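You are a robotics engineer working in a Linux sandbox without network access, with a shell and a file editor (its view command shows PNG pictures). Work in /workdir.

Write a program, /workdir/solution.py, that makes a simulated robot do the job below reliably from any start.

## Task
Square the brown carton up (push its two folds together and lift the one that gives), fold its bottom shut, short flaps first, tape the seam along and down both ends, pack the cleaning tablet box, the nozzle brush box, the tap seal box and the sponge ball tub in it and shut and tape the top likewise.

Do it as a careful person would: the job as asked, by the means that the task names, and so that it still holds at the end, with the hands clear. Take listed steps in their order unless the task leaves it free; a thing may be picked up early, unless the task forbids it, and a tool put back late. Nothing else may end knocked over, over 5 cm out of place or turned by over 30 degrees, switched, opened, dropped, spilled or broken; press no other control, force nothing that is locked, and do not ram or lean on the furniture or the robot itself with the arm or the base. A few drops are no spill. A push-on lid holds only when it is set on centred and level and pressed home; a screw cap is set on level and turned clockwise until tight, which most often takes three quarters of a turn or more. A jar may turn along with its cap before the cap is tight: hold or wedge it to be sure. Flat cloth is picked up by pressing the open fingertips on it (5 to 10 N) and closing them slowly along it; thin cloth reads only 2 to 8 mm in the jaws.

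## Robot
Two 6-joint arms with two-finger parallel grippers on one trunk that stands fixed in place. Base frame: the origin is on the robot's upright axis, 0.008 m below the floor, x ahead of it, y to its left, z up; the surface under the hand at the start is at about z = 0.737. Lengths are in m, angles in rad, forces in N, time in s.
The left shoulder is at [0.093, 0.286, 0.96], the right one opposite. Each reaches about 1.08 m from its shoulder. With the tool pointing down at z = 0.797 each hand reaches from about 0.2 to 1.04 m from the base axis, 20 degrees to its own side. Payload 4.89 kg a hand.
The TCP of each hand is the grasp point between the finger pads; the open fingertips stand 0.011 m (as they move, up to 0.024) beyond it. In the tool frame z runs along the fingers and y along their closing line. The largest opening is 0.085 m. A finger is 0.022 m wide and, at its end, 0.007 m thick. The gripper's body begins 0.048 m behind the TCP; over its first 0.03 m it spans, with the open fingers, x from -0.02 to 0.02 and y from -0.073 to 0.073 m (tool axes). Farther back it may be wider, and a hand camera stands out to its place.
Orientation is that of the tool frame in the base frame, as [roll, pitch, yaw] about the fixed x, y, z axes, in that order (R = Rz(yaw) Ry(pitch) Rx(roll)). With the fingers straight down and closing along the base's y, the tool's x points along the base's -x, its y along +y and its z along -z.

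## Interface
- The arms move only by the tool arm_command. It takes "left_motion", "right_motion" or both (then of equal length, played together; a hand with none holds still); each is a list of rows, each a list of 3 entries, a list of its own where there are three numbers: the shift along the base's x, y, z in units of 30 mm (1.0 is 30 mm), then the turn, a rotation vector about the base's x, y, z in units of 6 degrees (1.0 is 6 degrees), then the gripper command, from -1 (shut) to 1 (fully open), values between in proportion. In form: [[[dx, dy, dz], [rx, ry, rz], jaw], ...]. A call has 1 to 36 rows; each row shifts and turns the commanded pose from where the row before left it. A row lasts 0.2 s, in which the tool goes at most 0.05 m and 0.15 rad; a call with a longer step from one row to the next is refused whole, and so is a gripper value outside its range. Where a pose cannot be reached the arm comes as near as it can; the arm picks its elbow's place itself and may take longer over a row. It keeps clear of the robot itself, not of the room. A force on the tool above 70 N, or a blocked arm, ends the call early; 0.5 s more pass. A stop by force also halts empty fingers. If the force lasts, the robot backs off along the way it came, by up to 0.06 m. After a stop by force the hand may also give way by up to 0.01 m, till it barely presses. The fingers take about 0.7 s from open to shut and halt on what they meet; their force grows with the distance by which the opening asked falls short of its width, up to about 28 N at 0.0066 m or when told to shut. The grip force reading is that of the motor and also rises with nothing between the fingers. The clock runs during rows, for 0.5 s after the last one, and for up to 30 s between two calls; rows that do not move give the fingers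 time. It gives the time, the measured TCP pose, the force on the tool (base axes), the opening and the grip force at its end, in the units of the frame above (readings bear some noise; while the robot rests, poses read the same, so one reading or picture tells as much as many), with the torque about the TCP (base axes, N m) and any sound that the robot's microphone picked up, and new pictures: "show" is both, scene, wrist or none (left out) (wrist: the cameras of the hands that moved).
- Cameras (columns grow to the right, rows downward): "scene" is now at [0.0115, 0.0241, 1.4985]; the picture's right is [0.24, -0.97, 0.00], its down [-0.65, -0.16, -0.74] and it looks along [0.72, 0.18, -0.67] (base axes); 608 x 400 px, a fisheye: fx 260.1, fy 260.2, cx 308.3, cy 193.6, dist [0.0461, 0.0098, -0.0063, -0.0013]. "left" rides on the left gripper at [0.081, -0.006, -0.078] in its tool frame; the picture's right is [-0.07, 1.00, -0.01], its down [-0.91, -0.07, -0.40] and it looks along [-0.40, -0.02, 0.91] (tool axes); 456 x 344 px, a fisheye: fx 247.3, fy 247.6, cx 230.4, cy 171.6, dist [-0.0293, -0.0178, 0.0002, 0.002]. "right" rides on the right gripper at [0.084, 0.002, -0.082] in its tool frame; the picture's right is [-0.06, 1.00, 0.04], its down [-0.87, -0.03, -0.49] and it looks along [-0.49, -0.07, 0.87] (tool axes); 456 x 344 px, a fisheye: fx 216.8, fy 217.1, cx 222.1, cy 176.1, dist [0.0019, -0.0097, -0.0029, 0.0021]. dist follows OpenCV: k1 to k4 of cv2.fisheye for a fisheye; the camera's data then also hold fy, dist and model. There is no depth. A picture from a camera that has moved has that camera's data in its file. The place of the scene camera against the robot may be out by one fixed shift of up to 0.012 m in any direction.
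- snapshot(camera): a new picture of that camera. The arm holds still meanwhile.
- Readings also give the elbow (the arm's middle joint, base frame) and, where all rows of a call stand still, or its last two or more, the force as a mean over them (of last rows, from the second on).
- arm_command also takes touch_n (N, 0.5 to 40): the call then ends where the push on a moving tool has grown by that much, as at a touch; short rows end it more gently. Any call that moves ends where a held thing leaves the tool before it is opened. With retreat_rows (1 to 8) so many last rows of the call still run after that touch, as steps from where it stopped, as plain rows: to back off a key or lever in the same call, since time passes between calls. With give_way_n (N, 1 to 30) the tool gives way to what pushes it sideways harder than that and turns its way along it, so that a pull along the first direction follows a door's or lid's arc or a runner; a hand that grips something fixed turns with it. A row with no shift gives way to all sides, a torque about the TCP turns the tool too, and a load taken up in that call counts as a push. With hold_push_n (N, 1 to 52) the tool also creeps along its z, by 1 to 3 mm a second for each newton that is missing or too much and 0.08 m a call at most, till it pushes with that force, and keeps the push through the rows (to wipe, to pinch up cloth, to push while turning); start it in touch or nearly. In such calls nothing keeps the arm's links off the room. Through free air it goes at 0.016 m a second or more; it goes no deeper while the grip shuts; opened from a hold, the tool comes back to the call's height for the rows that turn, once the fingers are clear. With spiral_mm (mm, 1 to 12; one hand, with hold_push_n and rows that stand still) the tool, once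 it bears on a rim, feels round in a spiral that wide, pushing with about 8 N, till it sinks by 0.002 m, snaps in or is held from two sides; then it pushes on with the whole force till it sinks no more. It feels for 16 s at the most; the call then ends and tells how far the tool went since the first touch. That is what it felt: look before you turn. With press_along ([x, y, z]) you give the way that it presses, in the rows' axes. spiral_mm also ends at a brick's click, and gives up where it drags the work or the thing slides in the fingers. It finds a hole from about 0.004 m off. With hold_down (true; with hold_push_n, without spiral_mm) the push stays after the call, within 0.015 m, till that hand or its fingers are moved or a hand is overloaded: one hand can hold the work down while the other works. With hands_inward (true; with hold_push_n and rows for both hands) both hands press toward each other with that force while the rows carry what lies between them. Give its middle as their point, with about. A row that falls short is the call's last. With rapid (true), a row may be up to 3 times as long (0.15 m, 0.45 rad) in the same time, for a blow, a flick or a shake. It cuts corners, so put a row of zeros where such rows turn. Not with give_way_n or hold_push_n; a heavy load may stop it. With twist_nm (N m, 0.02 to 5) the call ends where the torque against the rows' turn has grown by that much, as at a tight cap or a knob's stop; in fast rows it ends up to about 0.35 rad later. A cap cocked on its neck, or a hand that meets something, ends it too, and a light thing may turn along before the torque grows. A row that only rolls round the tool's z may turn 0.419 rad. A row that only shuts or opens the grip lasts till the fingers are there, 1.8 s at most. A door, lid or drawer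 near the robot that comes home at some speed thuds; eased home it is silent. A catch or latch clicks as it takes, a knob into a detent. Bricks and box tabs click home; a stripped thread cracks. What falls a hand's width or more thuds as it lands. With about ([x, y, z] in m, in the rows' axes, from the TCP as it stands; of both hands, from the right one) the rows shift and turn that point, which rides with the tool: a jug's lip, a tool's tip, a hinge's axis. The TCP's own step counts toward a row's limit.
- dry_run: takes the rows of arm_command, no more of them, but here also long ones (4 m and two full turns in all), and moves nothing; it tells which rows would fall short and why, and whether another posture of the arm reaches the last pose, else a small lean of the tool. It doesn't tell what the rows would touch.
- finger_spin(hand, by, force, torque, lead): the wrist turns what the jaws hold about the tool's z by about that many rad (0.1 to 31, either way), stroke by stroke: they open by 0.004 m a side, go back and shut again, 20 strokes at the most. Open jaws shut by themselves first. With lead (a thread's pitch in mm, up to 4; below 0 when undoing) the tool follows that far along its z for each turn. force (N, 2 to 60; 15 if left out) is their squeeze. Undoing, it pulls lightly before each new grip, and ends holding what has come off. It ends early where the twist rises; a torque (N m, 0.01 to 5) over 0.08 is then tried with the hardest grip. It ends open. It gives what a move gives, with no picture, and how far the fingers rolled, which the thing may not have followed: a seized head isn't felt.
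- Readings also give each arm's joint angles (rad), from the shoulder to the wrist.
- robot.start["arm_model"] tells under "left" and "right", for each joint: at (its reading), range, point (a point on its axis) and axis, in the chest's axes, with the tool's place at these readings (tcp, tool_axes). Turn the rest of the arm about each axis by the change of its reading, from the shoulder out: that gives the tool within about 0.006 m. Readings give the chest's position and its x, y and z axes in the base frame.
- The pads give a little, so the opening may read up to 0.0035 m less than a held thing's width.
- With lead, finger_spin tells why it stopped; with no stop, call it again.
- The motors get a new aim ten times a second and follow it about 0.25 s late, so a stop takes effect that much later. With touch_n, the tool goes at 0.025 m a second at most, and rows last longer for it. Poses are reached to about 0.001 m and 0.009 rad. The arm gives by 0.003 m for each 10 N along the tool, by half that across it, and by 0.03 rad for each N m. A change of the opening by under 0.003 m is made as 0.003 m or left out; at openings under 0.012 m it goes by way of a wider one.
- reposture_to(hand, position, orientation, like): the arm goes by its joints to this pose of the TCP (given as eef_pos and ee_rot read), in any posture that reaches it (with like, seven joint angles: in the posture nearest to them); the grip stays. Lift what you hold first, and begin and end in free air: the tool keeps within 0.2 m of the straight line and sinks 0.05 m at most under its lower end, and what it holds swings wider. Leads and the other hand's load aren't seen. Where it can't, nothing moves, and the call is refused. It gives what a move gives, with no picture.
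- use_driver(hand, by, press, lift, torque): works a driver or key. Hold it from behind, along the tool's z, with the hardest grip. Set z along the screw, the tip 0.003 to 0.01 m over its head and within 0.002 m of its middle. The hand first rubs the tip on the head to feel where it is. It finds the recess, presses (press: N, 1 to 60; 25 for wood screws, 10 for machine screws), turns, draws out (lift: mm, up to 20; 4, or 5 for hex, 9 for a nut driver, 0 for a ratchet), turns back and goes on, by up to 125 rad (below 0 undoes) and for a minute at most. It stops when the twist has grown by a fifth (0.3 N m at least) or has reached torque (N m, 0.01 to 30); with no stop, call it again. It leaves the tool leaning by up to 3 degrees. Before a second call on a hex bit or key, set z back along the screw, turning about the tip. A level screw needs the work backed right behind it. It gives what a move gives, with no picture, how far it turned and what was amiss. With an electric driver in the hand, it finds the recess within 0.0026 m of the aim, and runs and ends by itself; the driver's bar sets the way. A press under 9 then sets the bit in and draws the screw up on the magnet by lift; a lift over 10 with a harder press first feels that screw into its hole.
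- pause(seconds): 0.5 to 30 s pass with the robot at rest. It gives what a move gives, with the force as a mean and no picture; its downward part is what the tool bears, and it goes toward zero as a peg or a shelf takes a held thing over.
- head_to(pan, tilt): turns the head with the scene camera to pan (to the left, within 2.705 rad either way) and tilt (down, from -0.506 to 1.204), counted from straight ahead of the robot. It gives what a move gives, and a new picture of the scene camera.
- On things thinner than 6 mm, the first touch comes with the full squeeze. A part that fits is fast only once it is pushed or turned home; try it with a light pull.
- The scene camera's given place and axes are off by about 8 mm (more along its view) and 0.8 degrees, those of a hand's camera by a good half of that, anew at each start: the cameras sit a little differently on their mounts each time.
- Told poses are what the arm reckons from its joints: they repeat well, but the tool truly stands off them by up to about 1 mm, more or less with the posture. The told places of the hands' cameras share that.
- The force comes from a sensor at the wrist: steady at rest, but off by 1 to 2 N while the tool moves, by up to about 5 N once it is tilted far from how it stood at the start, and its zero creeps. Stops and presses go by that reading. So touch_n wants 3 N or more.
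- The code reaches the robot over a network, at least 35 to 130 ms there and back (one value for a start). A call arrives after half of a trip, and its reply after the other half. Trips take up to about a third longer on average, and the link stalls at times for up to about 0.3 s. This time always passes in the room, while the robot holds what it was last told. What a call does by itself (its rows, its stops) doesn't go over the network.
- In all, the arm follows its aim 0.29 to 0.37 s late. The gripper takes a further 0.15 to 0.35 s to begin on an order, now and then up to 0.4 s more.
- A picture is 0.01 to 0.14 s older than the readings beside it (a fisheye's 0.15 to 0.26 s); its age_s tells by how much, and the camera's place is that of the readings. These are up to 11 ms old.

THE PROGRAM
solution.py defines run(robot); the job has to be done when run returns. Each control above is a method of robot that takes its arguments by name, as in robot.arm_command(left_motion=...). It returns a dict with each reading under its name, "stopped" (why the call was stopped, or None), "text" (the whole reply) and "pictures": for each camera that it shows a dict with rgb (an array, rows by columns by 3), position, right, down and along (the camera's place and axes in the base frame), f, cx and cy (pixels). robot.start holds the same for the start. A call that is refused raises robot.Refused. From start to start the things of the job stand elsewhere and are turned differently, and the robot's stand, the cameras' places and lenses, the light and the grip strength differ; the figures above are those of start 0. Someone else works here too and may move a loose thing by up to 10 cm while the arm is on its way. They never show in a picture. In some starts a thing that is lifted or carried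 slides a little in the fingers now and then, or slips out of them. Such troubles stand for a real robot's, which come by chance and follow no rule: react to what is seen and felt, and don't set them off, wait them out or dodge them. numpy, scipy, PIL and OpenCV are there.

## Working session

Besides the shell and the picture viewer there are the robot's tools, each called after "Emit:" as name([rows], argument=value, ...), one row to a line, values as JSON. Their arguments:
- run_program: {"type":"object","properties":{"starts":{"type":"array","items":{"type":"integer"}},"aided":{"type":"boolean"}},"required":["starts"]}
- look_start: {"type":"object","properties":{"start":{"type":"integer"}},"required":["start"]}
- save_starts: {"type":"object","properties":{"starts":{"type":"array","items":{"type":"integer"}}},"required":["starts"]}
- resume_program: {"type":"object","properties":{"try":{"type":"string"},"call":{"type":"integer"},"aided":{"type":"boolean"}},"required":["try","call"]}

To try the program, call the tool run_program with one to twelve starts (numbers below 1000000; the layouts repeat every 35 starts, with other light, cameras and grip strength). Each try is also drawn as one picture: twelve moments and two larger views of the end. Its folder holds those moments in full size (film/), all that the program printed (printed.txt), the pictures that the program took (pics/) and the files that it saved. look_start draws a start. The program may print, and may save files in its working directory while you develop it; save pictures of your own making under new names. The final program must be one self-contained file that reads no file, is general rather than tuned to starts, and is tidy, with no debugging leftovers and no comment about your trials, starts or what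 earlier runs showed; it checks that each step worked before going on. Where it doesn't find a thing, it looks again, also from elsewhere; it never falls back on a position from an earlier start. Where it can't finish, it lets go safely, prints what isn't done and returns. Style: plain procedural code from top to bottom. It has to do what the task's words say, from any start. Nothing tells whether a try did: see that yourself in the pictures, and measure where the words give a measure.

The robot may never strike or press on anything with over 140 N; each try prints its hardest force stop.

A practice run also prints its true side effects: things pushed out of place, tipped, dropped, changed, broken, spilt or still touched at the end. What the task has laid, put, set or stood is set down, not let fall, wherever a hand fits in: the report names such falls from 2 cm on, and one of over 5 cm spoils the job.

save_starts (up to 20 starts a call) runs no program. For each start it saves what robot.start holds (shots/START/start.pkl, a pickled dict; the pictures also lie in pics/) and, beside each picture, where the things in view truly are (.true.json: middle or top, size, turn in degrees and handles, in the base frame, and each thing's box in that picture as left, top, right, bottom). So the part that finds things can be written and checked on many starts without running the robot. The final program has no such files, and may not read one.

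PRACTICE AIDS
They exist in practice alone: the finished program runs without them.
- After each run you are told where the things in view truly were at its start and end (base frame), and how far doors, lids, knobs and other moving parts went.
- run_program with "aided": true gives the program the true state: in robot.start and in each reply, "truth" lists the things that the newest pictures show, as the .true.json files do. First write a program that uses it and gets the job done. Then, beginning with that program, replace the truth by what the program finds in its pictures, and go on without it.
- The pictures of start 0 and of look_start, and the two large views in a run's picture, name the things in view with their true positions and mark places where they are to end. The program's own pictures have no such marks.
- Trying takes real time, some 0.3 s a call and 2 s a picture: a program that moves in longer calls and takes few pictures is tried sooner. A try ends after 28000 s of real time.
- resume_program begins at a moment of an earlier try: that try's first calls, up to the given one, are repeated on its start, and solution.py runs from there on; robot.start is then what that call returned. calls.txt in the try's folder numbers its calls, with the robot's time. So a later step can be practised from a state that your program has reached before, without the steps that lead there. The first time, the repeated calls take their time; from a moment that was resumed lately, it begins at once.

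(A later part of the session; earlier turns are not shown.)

```bash
cd /workdir && cat src/c_plan.py src/c_see.py src/c_view.py
```

```text
# ---------------------------------------------------------------- keeping clear

ARM_BALLS, HAND_BALLS = 36, 13
ROOM_WANTED, ROOM_NEEDED = 0.04, 0.01
EITHER = (-1, 1, 1)


def hand_balls(gap):
    """Balls that cover the gripper and its camera, in the tool frame: rows of x, y, z and radius."""
    tip, half = fingertip(gap), gap / 2
    side = [(half + 0.002, tip - 0.009, 0.009), (half + 0.004, tip - 0.026, 0.011), (half + 0.014, tip - 0.05, 0.018),
            (0.05 + 0.1 * gap, -0.065 - 0.2 * gap, 0.016), (0.034 + 0.3 * gap, -0.048 - 0.15 * gap, 0.016)]
    return np.array([(0, sign * y, z, r) for y, z, r in side for sign in (1, -1)]
                    + [(0, 0, -0.088, 0.04), (0.086, 0, -0.09, 0.024), (0.055, 0, -0.105, 0.015)])


def fingertip(gap):
    """How far the fingertips stand beyond the TCP at this opening."""
    return math.sqrt(0.05715 ** 2 - (gap / 2 - 0.0054) ** 2) - 0.0327


def body_balls(hand, poses, joints, gap, load=None):
    """The balls of arm, hand and load; a load is its pose in the tool frame and its own balls."""
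    parts = [(poses, hand_balls(gap))] + ([(poses @ load[0], load[1])] if load else [])
    middles, radii = zip(arm_balls(hand, joints), *[(apply(pose, balls[:, :3]), balls[:, 3]) for pose, balls in parts])
    return np.concatenate(middles, 1), np.concatenate(radii)


def furniture():
    """The fixed things as boxes: frame, low corner, high corner."""
    table = now["table"]
    return [(table, vec(0, 0, -0.05), vec(TABLE_DEPTH, TABLE_WIDTH, 0)),
            (table, PARTITION_LOW, PARTITION_HIGH),
            (table, vec(-2, TABLE_WIDTH + 0.02, -1), vec(2, 2, 2)),
            (np.eye(4), vec(-0.1, -0.55, 0.7), vec(0.165, 0.55, 0.795)),
            (np.eye(4), vec(-0.2, -0.08, 0.7), vec(-0.045, 0.08, 1.58)),
            (np.eye(4), vec(-0.15, -0.09, 1.465), vec(0.04, 0.09, 1.6))]


@contextmanager
def leaving_out(*names):
    """For a while these things, which the hands are to touch, are obstacles to the arms alone."""
    before = now["left out"]
    now["left out"] = before + names
    try:
        yield
    finally:
        now["left out"] = before


def other(hand):
    return HANDS[hand == "left"]


def hand_on(side):
    return HANDS[int(side > 0)]


def standing_balls(hand):
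    middles, radii = body_balls(hand, measured(hand)[None], joints_of(hand)[None], now["gap"][hand], now["load"][hand])
    return middles[0], radii


def loose_things(left_out=False):
    return [(pose, *box) for name, (pose, boxes) in now["things"].items() if (name in now["left out"]) == left_out for box in boxes]


def ball_distance(first, second):
    """For each posture, the distance of each ball of one set to the nearest of another."""
    (a, a_radii), (b, b_radii) = first, second
    squares = (a ** 2).sum(-1)[..., None] + (b ** 2).sum(-1)[..., None, :] - 2 * a @ np.swapaxes(b, -1, -2)
    return (np.sqrt(np.abs(squares)) - b_radii).min(-1) - a_radii


def room_around(hand, balls, boxes):
    """For each posture, the distance of each ball to the boxes and to its own arm."""
    middles, radii = balls
    foot = np.broadcast_to((ARM_FOOT - np.outer([0, 0.1], Z)) * mirror_of(hand), (len(middles), 2, 3))
    trunk = np.concatenate([foot, middles[:, :20]], 1), np.concatenate([[0.07, 0.07], radii[:20]]) + 0.012
    room = np.min([box_distance(middles, *box) for box in boxes], 0) - radii
    room[:, 35:] = np.minimum(room[:, 35:], ball_distance((middles[:, 35:], radii[35:]), trunk))
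    return room


def clearance(hand, joints, boxes, neighbour):
    balls = body_balls(hand, tool_poses(hand, joints), joints, now["gap"][hand], now["load"][hand])
    return np.minimum(room_around(hand, balls, boxes), ball_distance(balls, neighbour))


def rate(routes, gaps, loads=None, work=(), wrists=None):
    """The room to spare (m) at each moment of many candidate motions; routes hold the poses by candidate and moment.

    A hand may come closer to the things on the table than its arm, and its fingertips may touch table and work."""
    spare, balls = {}, {}
    shape = np.broadcast_shapes(*[route.shape[:-2] for route in routes.values()])

    def listed(pose, *rest):
        return np.broadcast_to(pose, shape + (4, 4)).reshape(-1, 4, 4), *rest

    work = [listed(*box) for box in work]
    loads = {hand: listed(*load) for hand, load in (loads or {}).items()}
    for hand, route in routes.items():
        poses, = listed(route)
        wrist = np.broadcast_to((wrists or {}).get(hand, 1), shape)
        joints, reach = solve_joints(hand, poses, wrist.ravel())
        middles, radii = balls[hand] = body_balls(hand, poses, joints, gaps[hand], loads.get(hand))
        of_arm = np.arange(len(radii)) < ARM_BALLS
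        blunt = (radii > 0.012) & (np.arange(len(radii)) < ARM_BALLS + HAND_BALLS)
        to_things = np.min([box_distance(middles, *box) for box in loose_things()], 0) - radii
        for box in loose_things(left_out=True):
            to_things[:, :27] = np.minimum(to_things[:, :27], box_distance(middles[:, :27], *box) - radii[:27])
        to_work = np.min([box_distance(middles, *box) for box in [furniture()[0], *work]], 0) - radii
        spare[hand, "room"] = room_around(hand, balls[hand], furniture()[1:]).min(1)
        spare[hand, "shoulder"] = ball_distance(balls[hand], (ARM_FOOT[None] * mirror_of(other(hand)), 0.17)).min(1)
        spare[hand, "things"] = ROOM_NEEDED + np.where(of_arm, to_things, 2.5 * to_things).min(1)
        spare[hand, "work"] = ROOM_NEEDED + np.where(of_arm, 1.5 * to_work, 3 * to_work + 0.009)[:, blunt].min(1)
        spare[hand, "reach"] = ROOM_NEEDED + 1.5 * reach
        spare[hand, "joints"] = ROOM_NEEDED + 0.25 * np.minimum(joints - JOINT_LOW, JOINT_HIGH - joints).min(1)
        spare[hand, "wrist"] = 0.2 * np.abs(np.sin(joints[:, 4])) - 0.025
        leaps = np.abs(np.diff(joints.reshape(shape + (6,)), axis=1, prepend=joints[::shape[1], None])).max(-1)
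        spare[hand, "leaps"] = 0.2 * (2 - leaps.ravel())
    if len(balls) == 2:
        spare["both", "arms"] = ball_distance(*balls.values()).min(1) + 0.005
    now["spare"] = now.get("spare", [])[-5:] + [spare]
    return np.min(list(spare.values()), 0).reshape(shape)


def rate_either(side, route, gap, wrist):
    """Rates a motion of one hand, the left or the right one by the sign of side."""
    return np.where(side < 0, *[rate({hand: route}, {hand: gap}, wrists={hand: wrist}) for hand in HANDS])


def search(rating, **ranges):
    """The settings that leave most room, and that room. Each is (least, best liked, most), or EITHER for a sign.

    The rating takes each setting as a column of candidates."""
    low, liked, high = np.array(list(ranges.values()), float).T
    signs = np.array([span is EITHER for span in ranges.values()])
    chance = np.random.default_rng(0)

    def judge(tries):
        tries = np.where(signs, np.where(tries < 0, -1, 1), np.clip(tries, low, high))
        spare = rating(**{name: tries[:, [k]] for k, name in enumerate(ranges)})
        short = np.maximum(ROOM_WANTED - spare, 0)
        return tries, short.max(1) + short.mean(1) + 0.003 * (((tries - liked) / (high - low)) ** 2).sum(1), spare.min(1)

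    tries, costs, spare = judge(np.vstack([liked, chance.uniform(low, high, (70 * len(low), len(low)))]))
    for _ in range(5 + len(low)):
        best = costs.argsort()[:20]
        tries, costs, spare = tries[best], costs[best], spare[best]
        parent, a, b = chance.integers(0, [[10], [20], [20]], (3, 80))
        new = judge(tries[parent] + 0.55 * (tries[a] - tries[b]) + chance.normal(0, 0.03, (80, len(low))) * (high - low))
        tries, costs, spare = (np.concatenate(pair) for pair in zip((tries, costs, spare), new))
    return dict(zip(ranges, tries[costs.argmin()])), spare[costs.argmin()]


def choose(what, rating, **ranges):
    chosen, spare = search(rating, **ranges)
    if spare < ROOM_NEEDED:
        raise RuntimeError(f"there is no room to {what}")
    return chosen


def joint_line(a, b):
    count = math.ceil(np.abs((b - a) * vec(1, 1, 0.7, 0.45, 0.45, 0.3)).max() / 0.035)
    return np.linspace(a, b, count + 2)


def find_way(hand, start, goal, boxes, margin):
    """A chain of postures from start to goal that keeps the margin (two random trees, then short cuts), or None."""
    neighbour = standing_balls(other(hand))
    ends = np.array([start, goal])
    room = clearance(hand, ends, boxes, neighbour) - 0.003
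    spare = np.where(np.arange(room.shape[1]) < ARM_BALLS, room[:, :ARM_BALLS].min(1)[:, None], room.min(1)[:, None])
    if spare[1, 0] < 0:
        return None

    def free(a, b):
        line = joint_line(a, b)
        needed = (spare + 0.06 * np.abs(line[:, None] - ends).max(-1, keepdims=True)).min(1)
        slopes = np.cumsum(line[:, 1:4] * vec(1, 1, -1), 1) + vec(0, 0, np.pi / 2)
        return ((np.sin(slopes) @ vec(UPPER_ARM, FOREARM, WRIST_AHEAD) > 0.07).all()
                and (clearance(hand, line, boxes, neighbour) > np.minimum(needed, margin)).all())

    if free(start, goal):
        return [start, goal]
    chance = np.random.default_rng(0)
    low, high = JOINT_LOW + 0.1, JOINT_HIGH - 0.1
    low[2] = 0.4
    if start[4] > 0 and goal[4] > 0:
        low[4] = 0.25
    if start[4] < 0 and goal[4] < 0:
        high[4] = -0.25
    trees = [[[start]], [[goal]]]
    for attempt in range(1200):
        spread = 0.6 + attempt / 600
        target = chance.uniform(np.maximum(ends.min(0) - spread, low), np.minimum(ends.max(0) + spread, high))
        grown, waiting = trees[attempt % 2], trees[1 - attempt % 2]
        branch = min(grown, key=lambda chain: np.linalg.norm(chain[-1] - target))
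        target = branch[-1] + (target - branch[-1]) * min(1, chance.uniform(0.3, 1) / np.linalg.norm(target - branch[-1]))
        if not free(branch[-1], target):
            continue
        grown.append(branch + [target])
        partner = min(waiting, key=lambda chain: np.linalg.norm(chain[-1] - target))
        if free(target, partner[-1]):
            chain = (grown[-1] + partner[::-1])[::1 - 2 * (attempt % 2)]
            for _ in range(25):
                chain = [p for a, b in zip(chain, chain[1:]) for p in (a, (a + b) / 2)] + [goal] if len(chain) < 6 else chain
                first, last = sorted(chance.choice(len(chain), 2, replace=False))
                if free(chain[first], chain[last]):
                    chain = chain[:first + 1] + chain[last:]
            return chain
    return None


def travel(hand, pose, wrist=1, speed=0.24, spin=0.7):
    """Takes the hand to a pose through free air, round everything that is known."""
    start = joints_of(hand)
    goal, reach = solve_joints(hand, pose[None], wrist)
    if reach[0] < 0 or (goal < JOINT_LOW).any() or (goal > JOINT_HIGH).any():
        raise RuntimeError(f"the {hand} hand cannot reach where it has to go")
    boxes = furniture() + loose_things()
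    chain = find_way(hand, start, goal[0], boxes, 0.035) or find_way(hand, start, goal[0], boxes, 0.018)
    if chain is None:
        raise RuntimeError(f"the {hand} hand has no free way to where it has to go")
    postures = np.vstack([joint_line(a, b)[1:] for a, b in zip(chain, chain[1:])])
    straight = np.abs(postures[:, 4]) < 0.2
    for part in np.split(postures, np.flatnonzero(np.diff(straight)) + 1):
        poses = tool_poses(hand, part)
        if abs(part[0, 4]) >= 0.2:
            play({hand: poses}, speed, spin)
        else:
            go_by_joints(hand, poses[-1], part[-1])


def go_by_joints(hand, pose, joints):
    """Passes a straight wrist, where a pose does not tell the posture."""
    now["reading"] = now["robot"].reposture_to(
        hand=hand, position=pose[:3, 3].tolist(), orientation=Rotation.from_matrix(pose[:3, :3]).as_euler("xyz").tolist(),
        like=np.insert(joints, 2, 0).tolist())
    now["aim"][hand] = measured(hand) if now["reading"]["stopped"] else pose
    if now["reading"]["stopped"]:
        raise RuntimeError(f"the {hand} hand was held up: {now['reading']['stopped']}")


def make_way(hand, poses, wrists=1):
    """Takes a hand that is not needed away from the table's middle and from these poses of the other hand."""
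    def pose(azimuth, radius, height):
        return (shift(ARM_FOOT * mirror_of(hand)) @ turn(Z, SIDE[hand] * azimuth) @ shift(radius, 0, height)
                @ frame((0, 0, 0), -Z, SIDE[hand] * Y))

    def rating(parked):
        bench = (now["table"], vec(-0.1, 0.2, 0), vec(0.4, 0.65, 0.5))
        balls = body_balls(hand, parked[:, 0], solve_joints(hand, parked[:, 0])[0], now["gap"][hand])
        apart = ball_distance(balls, (middles.reshape(-1, 3), np.tile(radii, len(poses)))).min(1, keepdims=True)
        return np.hstack([0.005 + 0.35 * apart, rate({hand: parked}, now["gap"], work=[bench])])

    poses = np.array(poses)
    middles, radii = body_balls(other(hand), poses, solve_joints(other(hand), poses, np.array(wrists))[0], OPEN)
    if rating(aim(hand)[None, None]).min() < 0.03:
        travel(hand, pose(**choose("make way", lambda **settings: rating(pose(**settings)),
                                   azimuth=(-70, -10, 75), radius=(0.3, 0.36, 0.5), height=(0.05, 0.2, 0.42))))


def travel_both(goals):
    """Takes both hands to their poses, first the one whose goal the other arm is farther from."""
    def room(hand):
        joints, _ = solve_joints(hand, goals[hand][None])
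        return ball_distance(body_balls(hand, goals[hand][None], joints, now["gap"][hand]), standing_balls(other(hand))).min()

    first = max(HANDS, key=room)
    if room(first) < 0.025:
        make_way(other(first), [goals[first]])
    travel(first, goals[first])
    travel(other(first), goals[other(first)])


# ---------------------------------------------------------------- cameras

def lens_gain(picture, angle):
    k, square = picture["dist"], angle * angle
    return 1 + square * (k[0] + square * (k[1] + square * (k[2] + square * k[3])))


def project(picture, points):
    """Pixel positions of points given in the base frame."""
    offset = np.asarray(points, float) - picture["position"]
    x, y = offset @ picture["right"], offset @ picture["down"]
    radius = np.hypot(x, y) + 1e-12
    angle = np.arctan2(radius, offset @ picture["along"])
    scale = np.where(angle < 1.3, angle * lens_gain(picture, angle), 9) / radius
    return np.stack([picture["cx"] + picture["f"] * scale * x, picture["cy"] + picture["fy"] * scale * y], -1)


def rays(picture, pixels):
    pixels = np.asarray(pixels, float)
    x = (pixels[..., :1] - picture["cx"]) / picture["f"]
    y = (pixels[..., 1:] - picture["cy"]) / picture["fy"]
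    angle = radius = np.hypot(x, y) + 1e-12
    for _ in range(8):
        angle = radius / lens_gain(picture, np.minimum(angle, 1.4))
    return np.sin(angle) / radius * (x * picture["right"] + y * picture["down"]) + np.cos(angle) * picture["along"]


def on_level(picture, pixels, height):
    """Where the rays through these pixels meet a level plane."""
    directions = rays(picture, pixels)
    return picture["position"] + directions * (height - picture["position"][2]) / directions[..., 2:]


def sample(image, pixels):
    pixels = pixels.astype(np.float32)
    return cv2.remap(image, pixels[..., 0], pixels[..., 1], cv2.INTER_LINEAR)


def colour_slopes(picture, blur):
    lab = cv2.cvtColor(picture["rgb"], cv2.COLOR_RGB2LAB) * np.float32([1, 2, 2])
    lab = cv2.GaussianBlur(lab, (0, 0), blur) * (blur / 8)
    return cv2.Sobel(lab, -1, 1, 0), cv2.Sobel(lab, -1, 0, 1)


def edge_points(edges, spacing):
    """Points along straight edges, and the direction of the edge at each."""
    points, directions = [], []
    for a, b in np.asarray(edges, float):
        count = max(2, round(np.linalg.norm(b - a) / spacing))
        points += [a + (b - a) * (k + 0.5) / count for k in range(count)]
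        directions += [unit(b - a)] * count
    return np.array(points), np.array(directions)


def edge_strength(picture, slopes, points, directions):
    """How clearly (0 to 1) the picture shows an edge of that direction at each point of a 2D array of points."""
    pixels = project(picture, points)
    tangent = project(picture, points + 0.003 * directions) - pixels
    tangent /= np.linalg.norm(tangent, axis=-1, keepdims=True) + 1e-9
    gx, gy = (sample(slope, pixels) for slope in slopes)
    across = np.linalg.norm(gx * tangent[..., 1:] - gy * tangent[..., :1], axis=-1)
    along = np.linalg.norm(gx * tangent[..., :1] + gy * tangent[..., 1:], axis=-1)
    return np.maximum(across - 2 * along, 0) / (across + 5)


# ---------------------------------------------------------------- the room

def room_edges():
    (x0, y0, _), (x1, y1, top) = PARTITION_LOW, PARTITION_HIGH
    return [((0, 0, 0), (0, TABLE_WIDTH, 0)), ((0, 0, 0), (0.45, 0, 0)),
            ((0, TABLE_WIDTH, 0), (TABLE_DEPTH, TABLE_WIDTH, 0)), ((TABLE_DEPTH, 0, 0), (TABLE_DEPTH, TABLE_WIDTH, 0)),
            ((x0, y0, 0), (x0, y0, top)), ((x0, y1, 0), (x0, y1, top)), ((x0, y0, top), (x0, y1, top)),
            ((x0, y0, top), (0.6, y0, top)), ((x0, y1, top), (0.6, y1, top))]


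def find_table(picture, height):
    """Fits the edges of the table and of the partition beside it. Returns the table frame and how well it fits."""
    points, directions = edge_points(room_edges(), 0.02)
    corners = np.array([(x, y, height) for x in np.arange(0.05, 0.65, 0.025) for y in np.arange(-0.6, 0.25, 0.025)])
    slopes, guesses = colour_slopes(picture, 3.0), []
    for yaw in np.arange(-80, 30, 2.5):
        spun = turn(Z, yaw)
        scores = edge_strength(picture, slopes, apply(spun, points[::2]) + corners[:, None],
                               apply(spun, directions[::2])).mean(1)
        guesses.append((scores.max(), vec(*corners[scores.argmax(), :2], yaw / 60)))
    slopes = colour_slopes(picture, 1.2)

    def pose_of(v):
        return shift(v[0], v[1], height) @ turn(Z, 60 * v[2])

    def misfit(v):
        pose = pose_of(v)
        return -edge_strength(picture, slopes, apply(pose, points)[None], directions @ pose[:3, :3].T).mean()

    fits = [minimize(misfit, v, method="Nelder-Mead", options={"initial_simplex": np.vstack([v, v + 0.012 * np.eye(3)]), "xatol": 3e-4})
            for _, v in sorted(guesses, key=lambda guess: -guess[0])[:6]]
    best = min(fits, key=lambda fit: fit.fun)
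    return pose_of(best.x), -best.fun


def go_and_view(hand, target, distance, bearing, elevation):
    """Points a hand's camera at a place. Distance, bearing and elevation are ranges for where it looks from."""
    def pose(distance, bearing, elevation, roll):
        camera = shift(target) @ turn(Z, bearing) @ turn(Y, -90 - elevation) @ turn(Z, roll) @ shift(0, 0, -distance)
        return camera @ turn(Y, 20) @ shift(-0.082, 0, 0.08)

    def rating(wrist, **settings):
        joints, _ = solve_joints(hand, pose(**settings)[:, 0], wrist[:, 0])
        return np.hstack([rate({hand: pose(**settings)}, now["gap"], wrists={hand: wrist}),
                          room_around(hand, body_balls(hand, pose(**settings)[:, 0], joints, OPEN), loose_things()).min(1)[:, None],
                          0.05 - 0.005 * np.linalg.norm(joints - joints_of(hand), axis=1, keepdims=True)])

    chosen = choose("look", rating, wrist=EITHER, distance=distance, bearing=bearing, elevation=elevation, roll=(0, 180, 360))
    wrist = chosen.pop("wrist")
    make_way(other(hand), [pose(**chosen)], wrist)
    travel(hand, pose(**chosen), wrist)
```

```bash
cd /workdir && ps aux | grep t12 | head -3; cat dev/sw.sh; dev/sw.sh /tmp/sw2.txt | cut -c1-200 | head -60
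```

```text
agent     7788  0.0  0.0   4320  2580 ?        S    02:24   0:00 grep t12
#!/bin/bash
cat "$@" | grep -v -e 'plan pack' -e 'plan plan' -e 'way .* 0.035' | sed -E 's/^( ?[0-9]+) .*\(([0-9]+s)\)/#\1/' | cut -c1-170 | awk '/^#/{printf "%s ", $0; next}{print ""; printf "%s", $0}'
# 0 
  plan lay_out_work  0.017@3/37 x=0.11 y=0.30 yaw=-119 ahead=-0.06 ahead=-9 ahead=-32 aside=-0.07 aside=4 aside=18 aside=90 | 0b.arms=0.017@2 2r.reach=0.021@0 2b.arms=0.0# 1 # 2 # 3 # 4 # 5 # 6 # 7 # 
  plan slide_clear cle 0.012@0/17 side=-1 wrist=1 x=0.31 y=0.53 lean_=-5 lean_=50 spin=16 | 4l.things=0.012@0 5r.things=0.012@0# 9 #10 
  plan carry_to_stand  0.015@0/5 side=1 first=1 last=1 long=-1 secon=1 camer=1 about=-1 along=-0.02 slant=-50 | 1l.room=0.018@0 2r.room=0.019@0 2r.shoulder=0.015@0 3r.rea#11 
  [1] model: ['right part -0.001'] travel 233#12 
  [2] model: ['right part 0.011'] travel 233#13 
  [1] model: ['right part 0.011'] travel 233#14 #15 
  [1] model: ['right part -0.006'] travel 233#16 
  [1] model: ['right part 0.005'] travel 233#17 #18 #19 
  plan slide_gun  0.008@5/9 side=-1 wrist=1 camer=1 tilt=4 | 0l.room=0.008@5
  FAIL there is no room to slide the gun ['job:14', '<lambda>:24', 'slide_gun:83', 'choose:162']#20 #21 #22 
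  plan lay_out_work  0.013@14/37 x=0.11 y=0.30 yaw=-144 ahead=-0.07 ahead=-16 ahead=-13 aside=0.06 aside=-9 aside=50 aside=217 | 1l.room=0.013@10 3l.room=0.013@10 3l.reac
  plan lay_out_work  0.011@3/4 x=0.10 y=0.08 yaw=-20 wrist=1 | 0l.room=0.011@1
  plan fetch_gun  0.011@1/2 wrist=1 | 0l.room=0.011@1
  [62] model: ['left body 0.011'] take 70
  [63] model: ['left body 0.011'] set_gaps 263
  plan draw_tape  0.013@13/18 ahead=-0.05 ahead=-18 ahead=-2 aside=0.00 aside=3 aside=31 aside=75 | 1l.room=0.013@10 1l.reach=0.014@7
  [85] model: ['left body 0.010'] put 103
  [86] model: ['left body 0.010'] set_gaps 263
  plan fetch_gun  0.011@1/2 wrist=1 | 0l.room=0.011@1
  [185] model: ['left body 0.011'] take 70
  [186] model: ['left body 0.011'] set_gaps 263
  plan draw_tape  0.013@13/18 ahead=-0.05 ahead=-18 ahead=-2 aside=0.00 aside=1 aside=31 aside=91 | 1l.room=0.013@10
  [207] model: ['left body 0.010'] put 103
  [208] model: ['left body 0.010'] set_gaps 263#23 #24 #25 #26 #27 #28 #29 #30 
  [1] model: ['right part -0.006'] travel 233#31 #32 #33 
  plan lay_out_work  0.019@3/4 x=0.25 y=0.06 yaw=16 wrist=1 | 0l.room=0.019@1
  plan fetch_gun  0.019@1/2 wrist=1 | 0l.room=0.019@1
  plan fetch_gun  0.019@1/2 wrist=1 | 0l.room=0.019@1#34 
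```

```bash
cd /workdir && cat src/d_carry.py src/e_turn.py
```

```text
# ---------------------------------------------------------------- gripping and carrying

STAND_OFF = shift(0, 0, -0.06)
WAY_IN = np.array([STAND_OFF, np.eye(4)])


def look_again(name):
    """Looks at a thing that the hands have come to. Returns the small move from where it was thought to be to where it is."""
    expected, aims = place_of(name), dict(now["aim"])
    see(name)
    if not lies_near(place_of(name), expected, 0.02, 10) or not all(lies_near(aim(hand), aims[hand], 0.01, 5) for hand in HANDS):
        raise RuntimeError(f"the {name} has moved")
    return place_of(name) @ inverse(expected)


def arrive(name, routes, wrist=1):
    """Takes the hands to where their routes for a thing begin. Returns these routes for where the thing then is."""
    if len(routes) == 2:
        travel_both({hand: route[0] for hand, route in routes.items()})
    else:
        (hand, route), = routes.items()
        make_way(other(hand), route, wrist)
        travel(hand, route[0], wrist)
    moved = look_again(name)
    return {hand: moved @ route for hand, route in routes.items()}


def balls_for(low, high, radius):
    """A grid of balls that fills a box."""
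    steps = [np.linspace(a + radius * 0.7, b - radius * 0.7, math.ceil((b - a) / radius / 2.6) + (b - a < 2.6 * radius))
             for a, b in zip(low, high)]
    middles = np.stack(np.meshgrid(*steps), -1).reshape(-1, 3)
    return np.column_stack([middles, np.full(len(middles), radius)])


def plan_move(name, grip_and_goal, gap, **ranges):
    """The hand, the grip, the goal and the two wrist postures that leave most room for moving a thing, and that room."""
    start = place_of(name)

    def rate_hand(hand, wrists, grip, goal):
        routes = [place @ grip @ WAY_IN for place in (start, goal)]
        first, last = (solve_joints(hand, route[:, 0], wrist[:, 0])[0] for route, wrist in zip(routes, wrists))
        taking = rate({hand: routes[0]}, {hand: gap}, wrists={hand: wrists[0]})
        with leaving_out("carton"):
            putting = rate({hand: routes[1]}, {hand: gap}, wrists={hand: wrists[1]})
        return np.hstack([taking, putting, 0.05 - 0.005 * np.linalg.norm(last - first, axis=1, keepdims=True)])

    def rating(side, first, last, **settings):
        return np.where(side < 0, *[rate_hand(hand, (first, last), *grip_and_goal(**settings)) for hand in HANDS])

    with leaving_out(name):
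        chosen, spare = search(rating, side=EITHER, first=EITHER, last=EITHER, **ranges)
    hand, wrists = hand_on(chosen.pop("side")), (chosen.pop("first"), chosen.pop("last"))
    return hand, *grip_and_goal(**chosen), wrists, spare


def close_on(name, hand, width):
    """Shuts the jaws on a thing of that width; on the goods step by step, and only till they hold."""
    set_gaps(**{hand: width + 0.001 if name in GOODS else 0})
    while squeeze(hand) < 7 and now["gap"][hand] > max(width - 0.01, 0.004):
        set_gaps(**{hand: now["gap"][hand] - 0.003})
    if squeeze(hand) < 7 or abs(opening(hand) - width) > min(0.007, 0.8 * width):
        raise RuntimeError(f"the {hand} hand has missed the {name}")


def take(name, hand, grip, wrist, gap, width, balls):
    now["gap"][hand] = gap
    play(arrive(name, {hand: place_of(name) @ grip @ WAY_IN}, wrist), speed=0.07)
    close_on(name, hand, width)
    origin, boxes = now["things"].pop(name)
    now["held"] = dict(name=name, hand=hand, origin=origin, wrist=wrist, boxes=boxes, width=opening(hand))
    now["load"][hand] = inverse(grip), balls
    play({hand: [shift(0, 0, 0.05) @ aim(hand)]}, speed=0.1)


def still_held():
    return opening(now["held"]["hand"]) > 0.5 * now["held"]["width"] and squeeze(now["held"]["hand"]) > 3


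def carry(goal, wrist):
    hand = now["held"]["hand"]
    travel(hand, goal @ inverse(now["load"][hand][0]), wrist, speed=0.2, spin=0.6)
    if not still_held():
        raise RuntimeError(f"the {now['held']['name']} has slipped out of the fingers")


def release(pose):
    """Opens the jaws and notes that what they held is now about there."""
    held, now["held"] = now["held"], None
    now["load"][held["hand"]] = None
    now["things"][held["name"]] = pose, held["boxes"]
    set_gaps(**{held["hand"]: held["width"] + (0.01 if held["name"] in GOODS else 0.027)})


def put(goal, wrist, rise=0.05):
    """Carries the held thing to above its goal, lowers it till it stands and leaves it there."""
    hand = now["held"]["hand"]
    pose = goal @ inverse(now["load"][hand][0])
    carry(shift(0, 0, rise) @ goal, wrist)
    if not play({hand: [shift(0, 0, 0.008) @ pose]}, speed=0.05, touch_n=9):
        play({hand: [shift(0, 0, -0.001) @ pose]}, speed=0.008, touch_n=7)
    if not lies_near(aim(hand), pose, 0.025, 5):
        play({hand: [shift(0, 0, rise) @ pose]}, speed=0.05)
        raise RuntimeError(f"something is in the way of the {now['held']['name']}")
    release(goal)
    play({hand: [aim(hand) @ STAND_OFF]}, speed=0.08)


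# ---------------------------------------------------------------- sliding

LEANING = dict(lean_x=(-50, 0, 50), lean_y=(-50, 0, 50), spin=(-180, 0, 180))


def sliding(name, x, y, yaw):
    """The poses of a thing on its straight way over the table to a place."""
    first_x, first_y, first_yaw, height = table_place(name)
    share = np.linspace(0, 1, 7)
    return on_table(first_x + (x - first_x) * share, first_y + (y - first_y) * share,
                    first_yaw + wrap(yaw - first_yaw) * share, height)


def fingertips_at(point, lean_x, lean_y, spin, gap=0.0):
    """The hand with its fingertips at a point (a shift), its wrist leaning along x and y and its camera at spin from x."""
    return point @ turn(X, -lean_y) @ turn(Y, lean_x) @ turn(Z, spin) @ DOWN @ shift(0, 0, -fingertip(gap))


def dragging(way, spot, lean_x, lean_y, spin):
    """The shut hand's route down onto a spot on a thing, along with it and up again."""
    pose = fingertips_at(np.eye(4), lean_x, lean_y, spin)
    corner = (pose[..., :3, :2] @ (np.tanh(10 * pose[..., 2, :2]) * FINGERTIPS)[..., None])[..., 0]
    points = apply(way, spot)[..., [0, *range(7), 6], :] + np.outer([0.06, *[0] * 7, 0.06], Z)
    return shift(points + corner) @ pose


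def drag(name, routes, newtons, wrist=1):
    """Presses fingertips on a thing and draws it over the table."""
    now["gap"].update(dict.fromkeys(routes, 0))
    routes = arrive(name, routes, wrist)
    free = {hand: feel(hand) for hand in routes}
    play({hand: [route[0], shift(0, 0, 0.004) @ route[1]] for hand, route in routes.items()}, speed=0.05)
    for hand, route in routes.items():
        route[:, 2, 3] += 0.004 - press(hand, -Z, newtons, 0.00035, free[hand], 0.018)
    play({hand: route[2:] for hand, route in routes.items()}, speed=0.05)


def note_slid(name, way):
    now["things"][name] = way[-1] @ inverse(way[0]) @ place_of(name), now["things"][name][1]
    see(name)


def room_along(way, balls):
    """How far a sliding thing stays from the others at each moment; at first it may be as close as it lies."""
    room = np.min([box_distance(apply(way, balls[:, :3]), *box) - balls[:, 3] for box in loose_things() + furniture()[1:3]], (0, -1))
    return ROOM_NEEDED + 3 * room + np.maximum(0.03 - 3 * room[..., :1], 0) * np.linspace(1, 0, 7)


# ---------------------------------------------------------------- squaring

SQUARING = dict(twist=EITHER, camera=EITHER, sway=(0, 0, 30))


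def lifting_hand(place, angle, push, clear, twist, camera, sway):
    """The open right hand with one finger at the fold that gives and the other one clear above the upper wall."""
    lean, spin = 14, np.interp(angle, [14, 38], [90, 0])
    z = 2 * BOARD + WIDTH * sin(angle) + clear - OPEN * sin(lean) + 0.016 * sin(sway) * cos(spin)
    below = BOARD + WIDTH * sin(angle) - BOARD * cos(angle) - z
    x = (np.interp(angle, [20, 80], [-WIDTH / 2, 0]) + LENGTH / 2 + WIDTH * cos(angle) + BOARD * sin(angle) - push
         + FINGERTIPS[0] * sin(spin) - below * np.minimum(sin(lean) / cos(lean) * cos(spin), cos(angle) / sin(angle)))
    finger = shift(x, -0.015 * sin(spin), z) @ turn(X, -twist * sway) @ turn(Z, twist * spin)
    return place @ fingertips_at(finger @ shift(OPEN / 2 * vec(-cos(lean), 0, sin(lean))), lean, 0, 90 * camera, OPEN)


def stopping_hand(place, angle, push, rise):
    """The left hand with the sides of its fingers against the fold that stays on the table."""
    lean, up = np.interp(angle, [55, 102], [3, 26]), np.interp(angle, [65, 90], [0, 0.05])
    x = np.interp(angle, [20, 80], [-WIDTH / 2, 0]) - LENGTH / 2 - BOARD * sin(angle) + up * cos(angle) + push
    z = 0.0005 + 2 * FINGERTIPS[0] * sin(np.minimum(lean, 13)) + up * sin(angle) + rise
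    return place @ fingertips_at(shift(x, 0, z), -lean, 0, 180, 0.05) @ shift(FINGERTIPS[0], 0, 0)


def squaring_routes(place, **settings):
    """Both hands come down (2 poses), push and lift (5), open the carton (13) and bend it too far (4); the right comes back (6)."""
    opening_up = np.r_[np.linspace(18, 38, 5), np.linspace(46, 102, 8)]
    angle = np.r_[2, 2, 2, 4.3, 4.3, 7, 14, opening_up, 111, 119, 127, 135.5, 128, 118, 106, 96, 88, 85]
    push = np.r_[-10, -10, 4, 4, 14, 13, 6, np.interp(opening_up, [14, 40], [5, 1]), [-2] * 10] / 1000
    clear = np.r_[100, [11.5] * 5, 9, np.interp(opening_up, [14, 45, 92, 102], [9, 4, 2, -3]), [-1] * 4, 0, 0, 1, 4, 10, 60] / 1000
    left = stopping_hand(place, np.r_[angle[:20], 102, 102], np.r_[push[:20], -0.02, -0.07], np.r_[0.09, [0] * 19, 0.01, 0.14])
    return {"left": left, "right": lifting_hand(place, angle, push, clear, **settings)}


def rate_squaring(place, **settings):
    routes, gaps = squaring_routes(place, **settings), {"left": 0.05, "right": OPEN}
    moments = [0, 1, 6, 8, 9, 10, 11, 14, 17, 19]
    return np.hstack([rate({"left": routes["left"][..., moments + [20, 21], :, :], "right": routes["right"][:, moments + [19, 19]]}, gaps),
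                      rate({"right": routes["right"][:, [23, 29]]}, gaps)])


def slide_flat_carton():
    """Draws the flat carton with two fingertips to where both hands have room to square it."""
    x, y, yaw, height = table_place("carton")
    balls = balls_for(*now["things"]["carton"][1][0], 0.012) * vec(1, 1, 0, 0.7)
    balls = balls[(np.abs(balls[:, :2]) > 0.95 * balls[:, :2].max(0)).any(1)][::2]

    def rate_place(x, y, yaw, **settings):
        return np.hstack([rate_squaring(on_table(x, y, yaw), **settings), room_along(sliding("carton", x, y, yaw), balls)])

    def routes(across, **leans):
        return {hand: dragging(way @ turn(Z, across), vec(0.105 * side, 0, height), *(leans[hand + part] for part in LEANING))
                for hand, side in SIDE.items()}

    with leaving_out("carton"):
        goal, _ = search(rate_place, x=(0.1, x, 0.3), y=(0.3, y, 0.52), yaw=(-112, -90, -68), **SQUARING)
        way = sliding("carton", goal["x"], goal["y"], goal["yaw"])
        chosen = choose("slide the carton", lambda **settings: rate(routes(**settings), dict.fromkeys(HANDS, 0)),
                        across=(-60, 0, 60), **{hand + part: span for hand in HANDS for part, span in LEANING.items()})
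    drag("carton", routes(**chosen), 10)
    note_slid("carton", way)


def square_up():
    """Pushes the two folds together, lifts the one that gives and bends the corners on until they stay square."""
    def plan():
        place = on_table(*table_place("carton")[:3])
        with leaving_out("carton"):
            chosen, spare = search(lambda **settings: rate_squaring(place, **settings), **SQUARING)
        return squaring_routes(place, **chosen), spare

    for wanted in (0.028, 0.018):
        if abs(wrap(table_place("carton")[2] + 90)) > 28 or plan()[1] < wanted:
            slide_flat_carton()
    routes, spare = plan()
    if spare < ROOM_NEEDED:
        raise RuntimeError("there is no room to square the carton")
    now["gap"].update(left=0.05, right=OPEN)
    left, right = arrive("carton", routes).values()
    for first, last, speed in ((0, 2, 0.06), (2, 5, 0.03), (5, 7, 0.015)):
        play({"left": left[first:last], "right": right[first:last]}, speed)
    if play({"left": left[7:12], "right": right[7:12]}, speed=0.06, touch_n=20):
        play({"left": left[[1, 0]], "right": right[[1, 0]]}, speed=0.04)
        raise RuntimeError("the fold does not give")
    play({"left": left[12:20], "right": right[12:20]}, speed=0.06)
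    play({"left": left[20:]})
    note_folds(0, 102)
    make_way("left", right[20:24])
    play({"right": right[20:24]}, speed=0.06)
    now["robot"].pause(seconds=12)
    play({"right": right[24:]}, speed=0.06)
    now["folds"][0] = 92
    note_carton(on_table(*table_place("carton")[:3], HALF[2]), now["folds"])
    see("carton")
    if abs(now["folds"][0] - 90) > 15:
        raise RuntimeError("the carton does not stay square")


# ---------------------------------------------------------------- turning the carton

def carry_to_stand(end):
    """Takes the carton by a long flap of one end and stands it at the work place with that end up."""
    (low, high), = now["things"]["carton"][1]
    hinges = carton_boards(now["folds"])[0][3 + flaps(end, False)[0]:]

    def grip_and_goal(long, second, along, slant, camera, about):
        grip = (hinges[2 * (long > 0) + (second > 0)] @ shift(along, FLAP - 0.006, BOARD / 2) @ turn(Z, slant)
                @ frame((0, 0, 0), -Y, X) @ turn(Z, 90 - 90 * camera))
        return grip, now["stand"] @ turn(Z, 90 - 90 * about) @ shift(0, 0, high[1] if end == BOTTOM else -low[1]) @ turn(X, 90 * end)

    hand, grip, goal, wrists, spare = plan_move("carton", grip_and_goal, 0.04, long=EITHER, second=EITHER, camera=EITHER,
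                                                about=EITHER, along=(-0.04, 0, 0.04), slant=(-50, 0, 50))
    if spare < ROOM_NEEDED:
        raise RuntimeError("there is no room to stand the carton up")
    make_way(other(hand), [place_of("carton") @ grip @ STAND_OFF, goal @ grip @ STAND_OFF], wrists)
    take("carton", hand, grip, wrists[0], 0.04, BOARD, balls_for(low, high, 0.025))
    put(goal, wrists[1])
    see("carton")


def clamp_and_move(way, tipped):
    """Both hands clamp the standing carton by its ends and take the line between them along a way, tipping it by these angles."""
    moments = [0, 0, *range(len(way)), -1, -1]
    way, tipped = shift(0, 0, np.r_[0.09, np.zeros(len(way) + 2), 0.1]) @ way[moments], tipped[moments]
    apart = np.r_[0.02, 0.02, [-0.003] * (len(way) - 4), 0.02, 0.02]
    spans = {"_rock": (-60, -tipped[-1] / 3, 30), "_lean": (20, 25, 60), "_camera": EITHER}

    def routes(**settings):
        poses = {}
        for hand, side in SIDE.items():
            rock, lean, camera = (settings[hand + part] for part in spans)
            point = way @ shift(side * (HALF[0] + apart + FINGERTIPS[0] * cos(lean)), 0, 0)
            poses[hand] = fingertips_at(point, side * lean, rock + np.minimum(tipped, 55), 90 - 90 * side * camera, 0.01)
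        return poses

    def rating(**settings):
        return rate(routes(**settings), now["gap"], work=[(way @ turn(X, -tipped) @ clamped, *now["things"]["carton"][1][0])])

    now["gap"].update(left=0.01, right=0.01)
    clamped = inverse(way[1]) @ place_of("carton")
    with leaving_out("carton"):
        chosen = choose("clamp the carton", rating, **{hand + part: span for hand in HANDS for part, span in spans.items()})
    play(arrive("carton", routes(**chosen)), speed=0.05, spin=0.3)
    note_carton(way[-2] @ turn(X, -tipped[-1]) @ clamped, now["folds"])
    see("carton")


def lay_down():
    """Tips the carton off its flaps onto its side; once it is past its balance, the table turns it between the fingers."""
    angles = vec(0, 0, 20, 38, 55, 66, 78, 90)
    z = 0.115 * cos(angles) + HALF[2] * sin(angles) + vec(0, 0.012, 0.012, 0.01, 0, 0, 0, -0.002)
    y = np.interp(angles, [0, 55, 66, 90], [0, -0.04, -0.018, -0.015])
    clamp_and_move(lid_frame() @ shift(0, y, z - HALF[1] - SHUT), angles)


def slide_carton(goal):
    """Slides the standing carton to a place on the table, unless it is there."""
    def middle():
        return lid_frame() @ shift(0, 0, -SHUT)

    goal = goal @ shift(0, 0, table_place("carton")[3])
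    for distance in (0.012, 0.02):
        if not lies_near(middle(), goal, distance, 5):
            clamp_and_move(np.array([blend(middle(), goal, share) for share in np.linspace(0, 1, 5)]), np.zeros(5))
    if not lies_near(middle(), goal, 0.025, 8):
        raise RuntimeError("the carton does not stand where it should")


def stand_up(end):
    """Sees to it that the carton stands at the work place with this end up."""
    if place_of("carton")[2, 1] * end < -0.9:
        slide_carton(now["stand"])
        lay_down()
    if place_of("carton")[2, 1] * end < 0.9:
        carry_to_stand(end)
    if place_of("carton")[2, 1] * end < 0.9:
        raise RuntimeError("the carton has fallen over")
    slide_carton(now["stand"])
```

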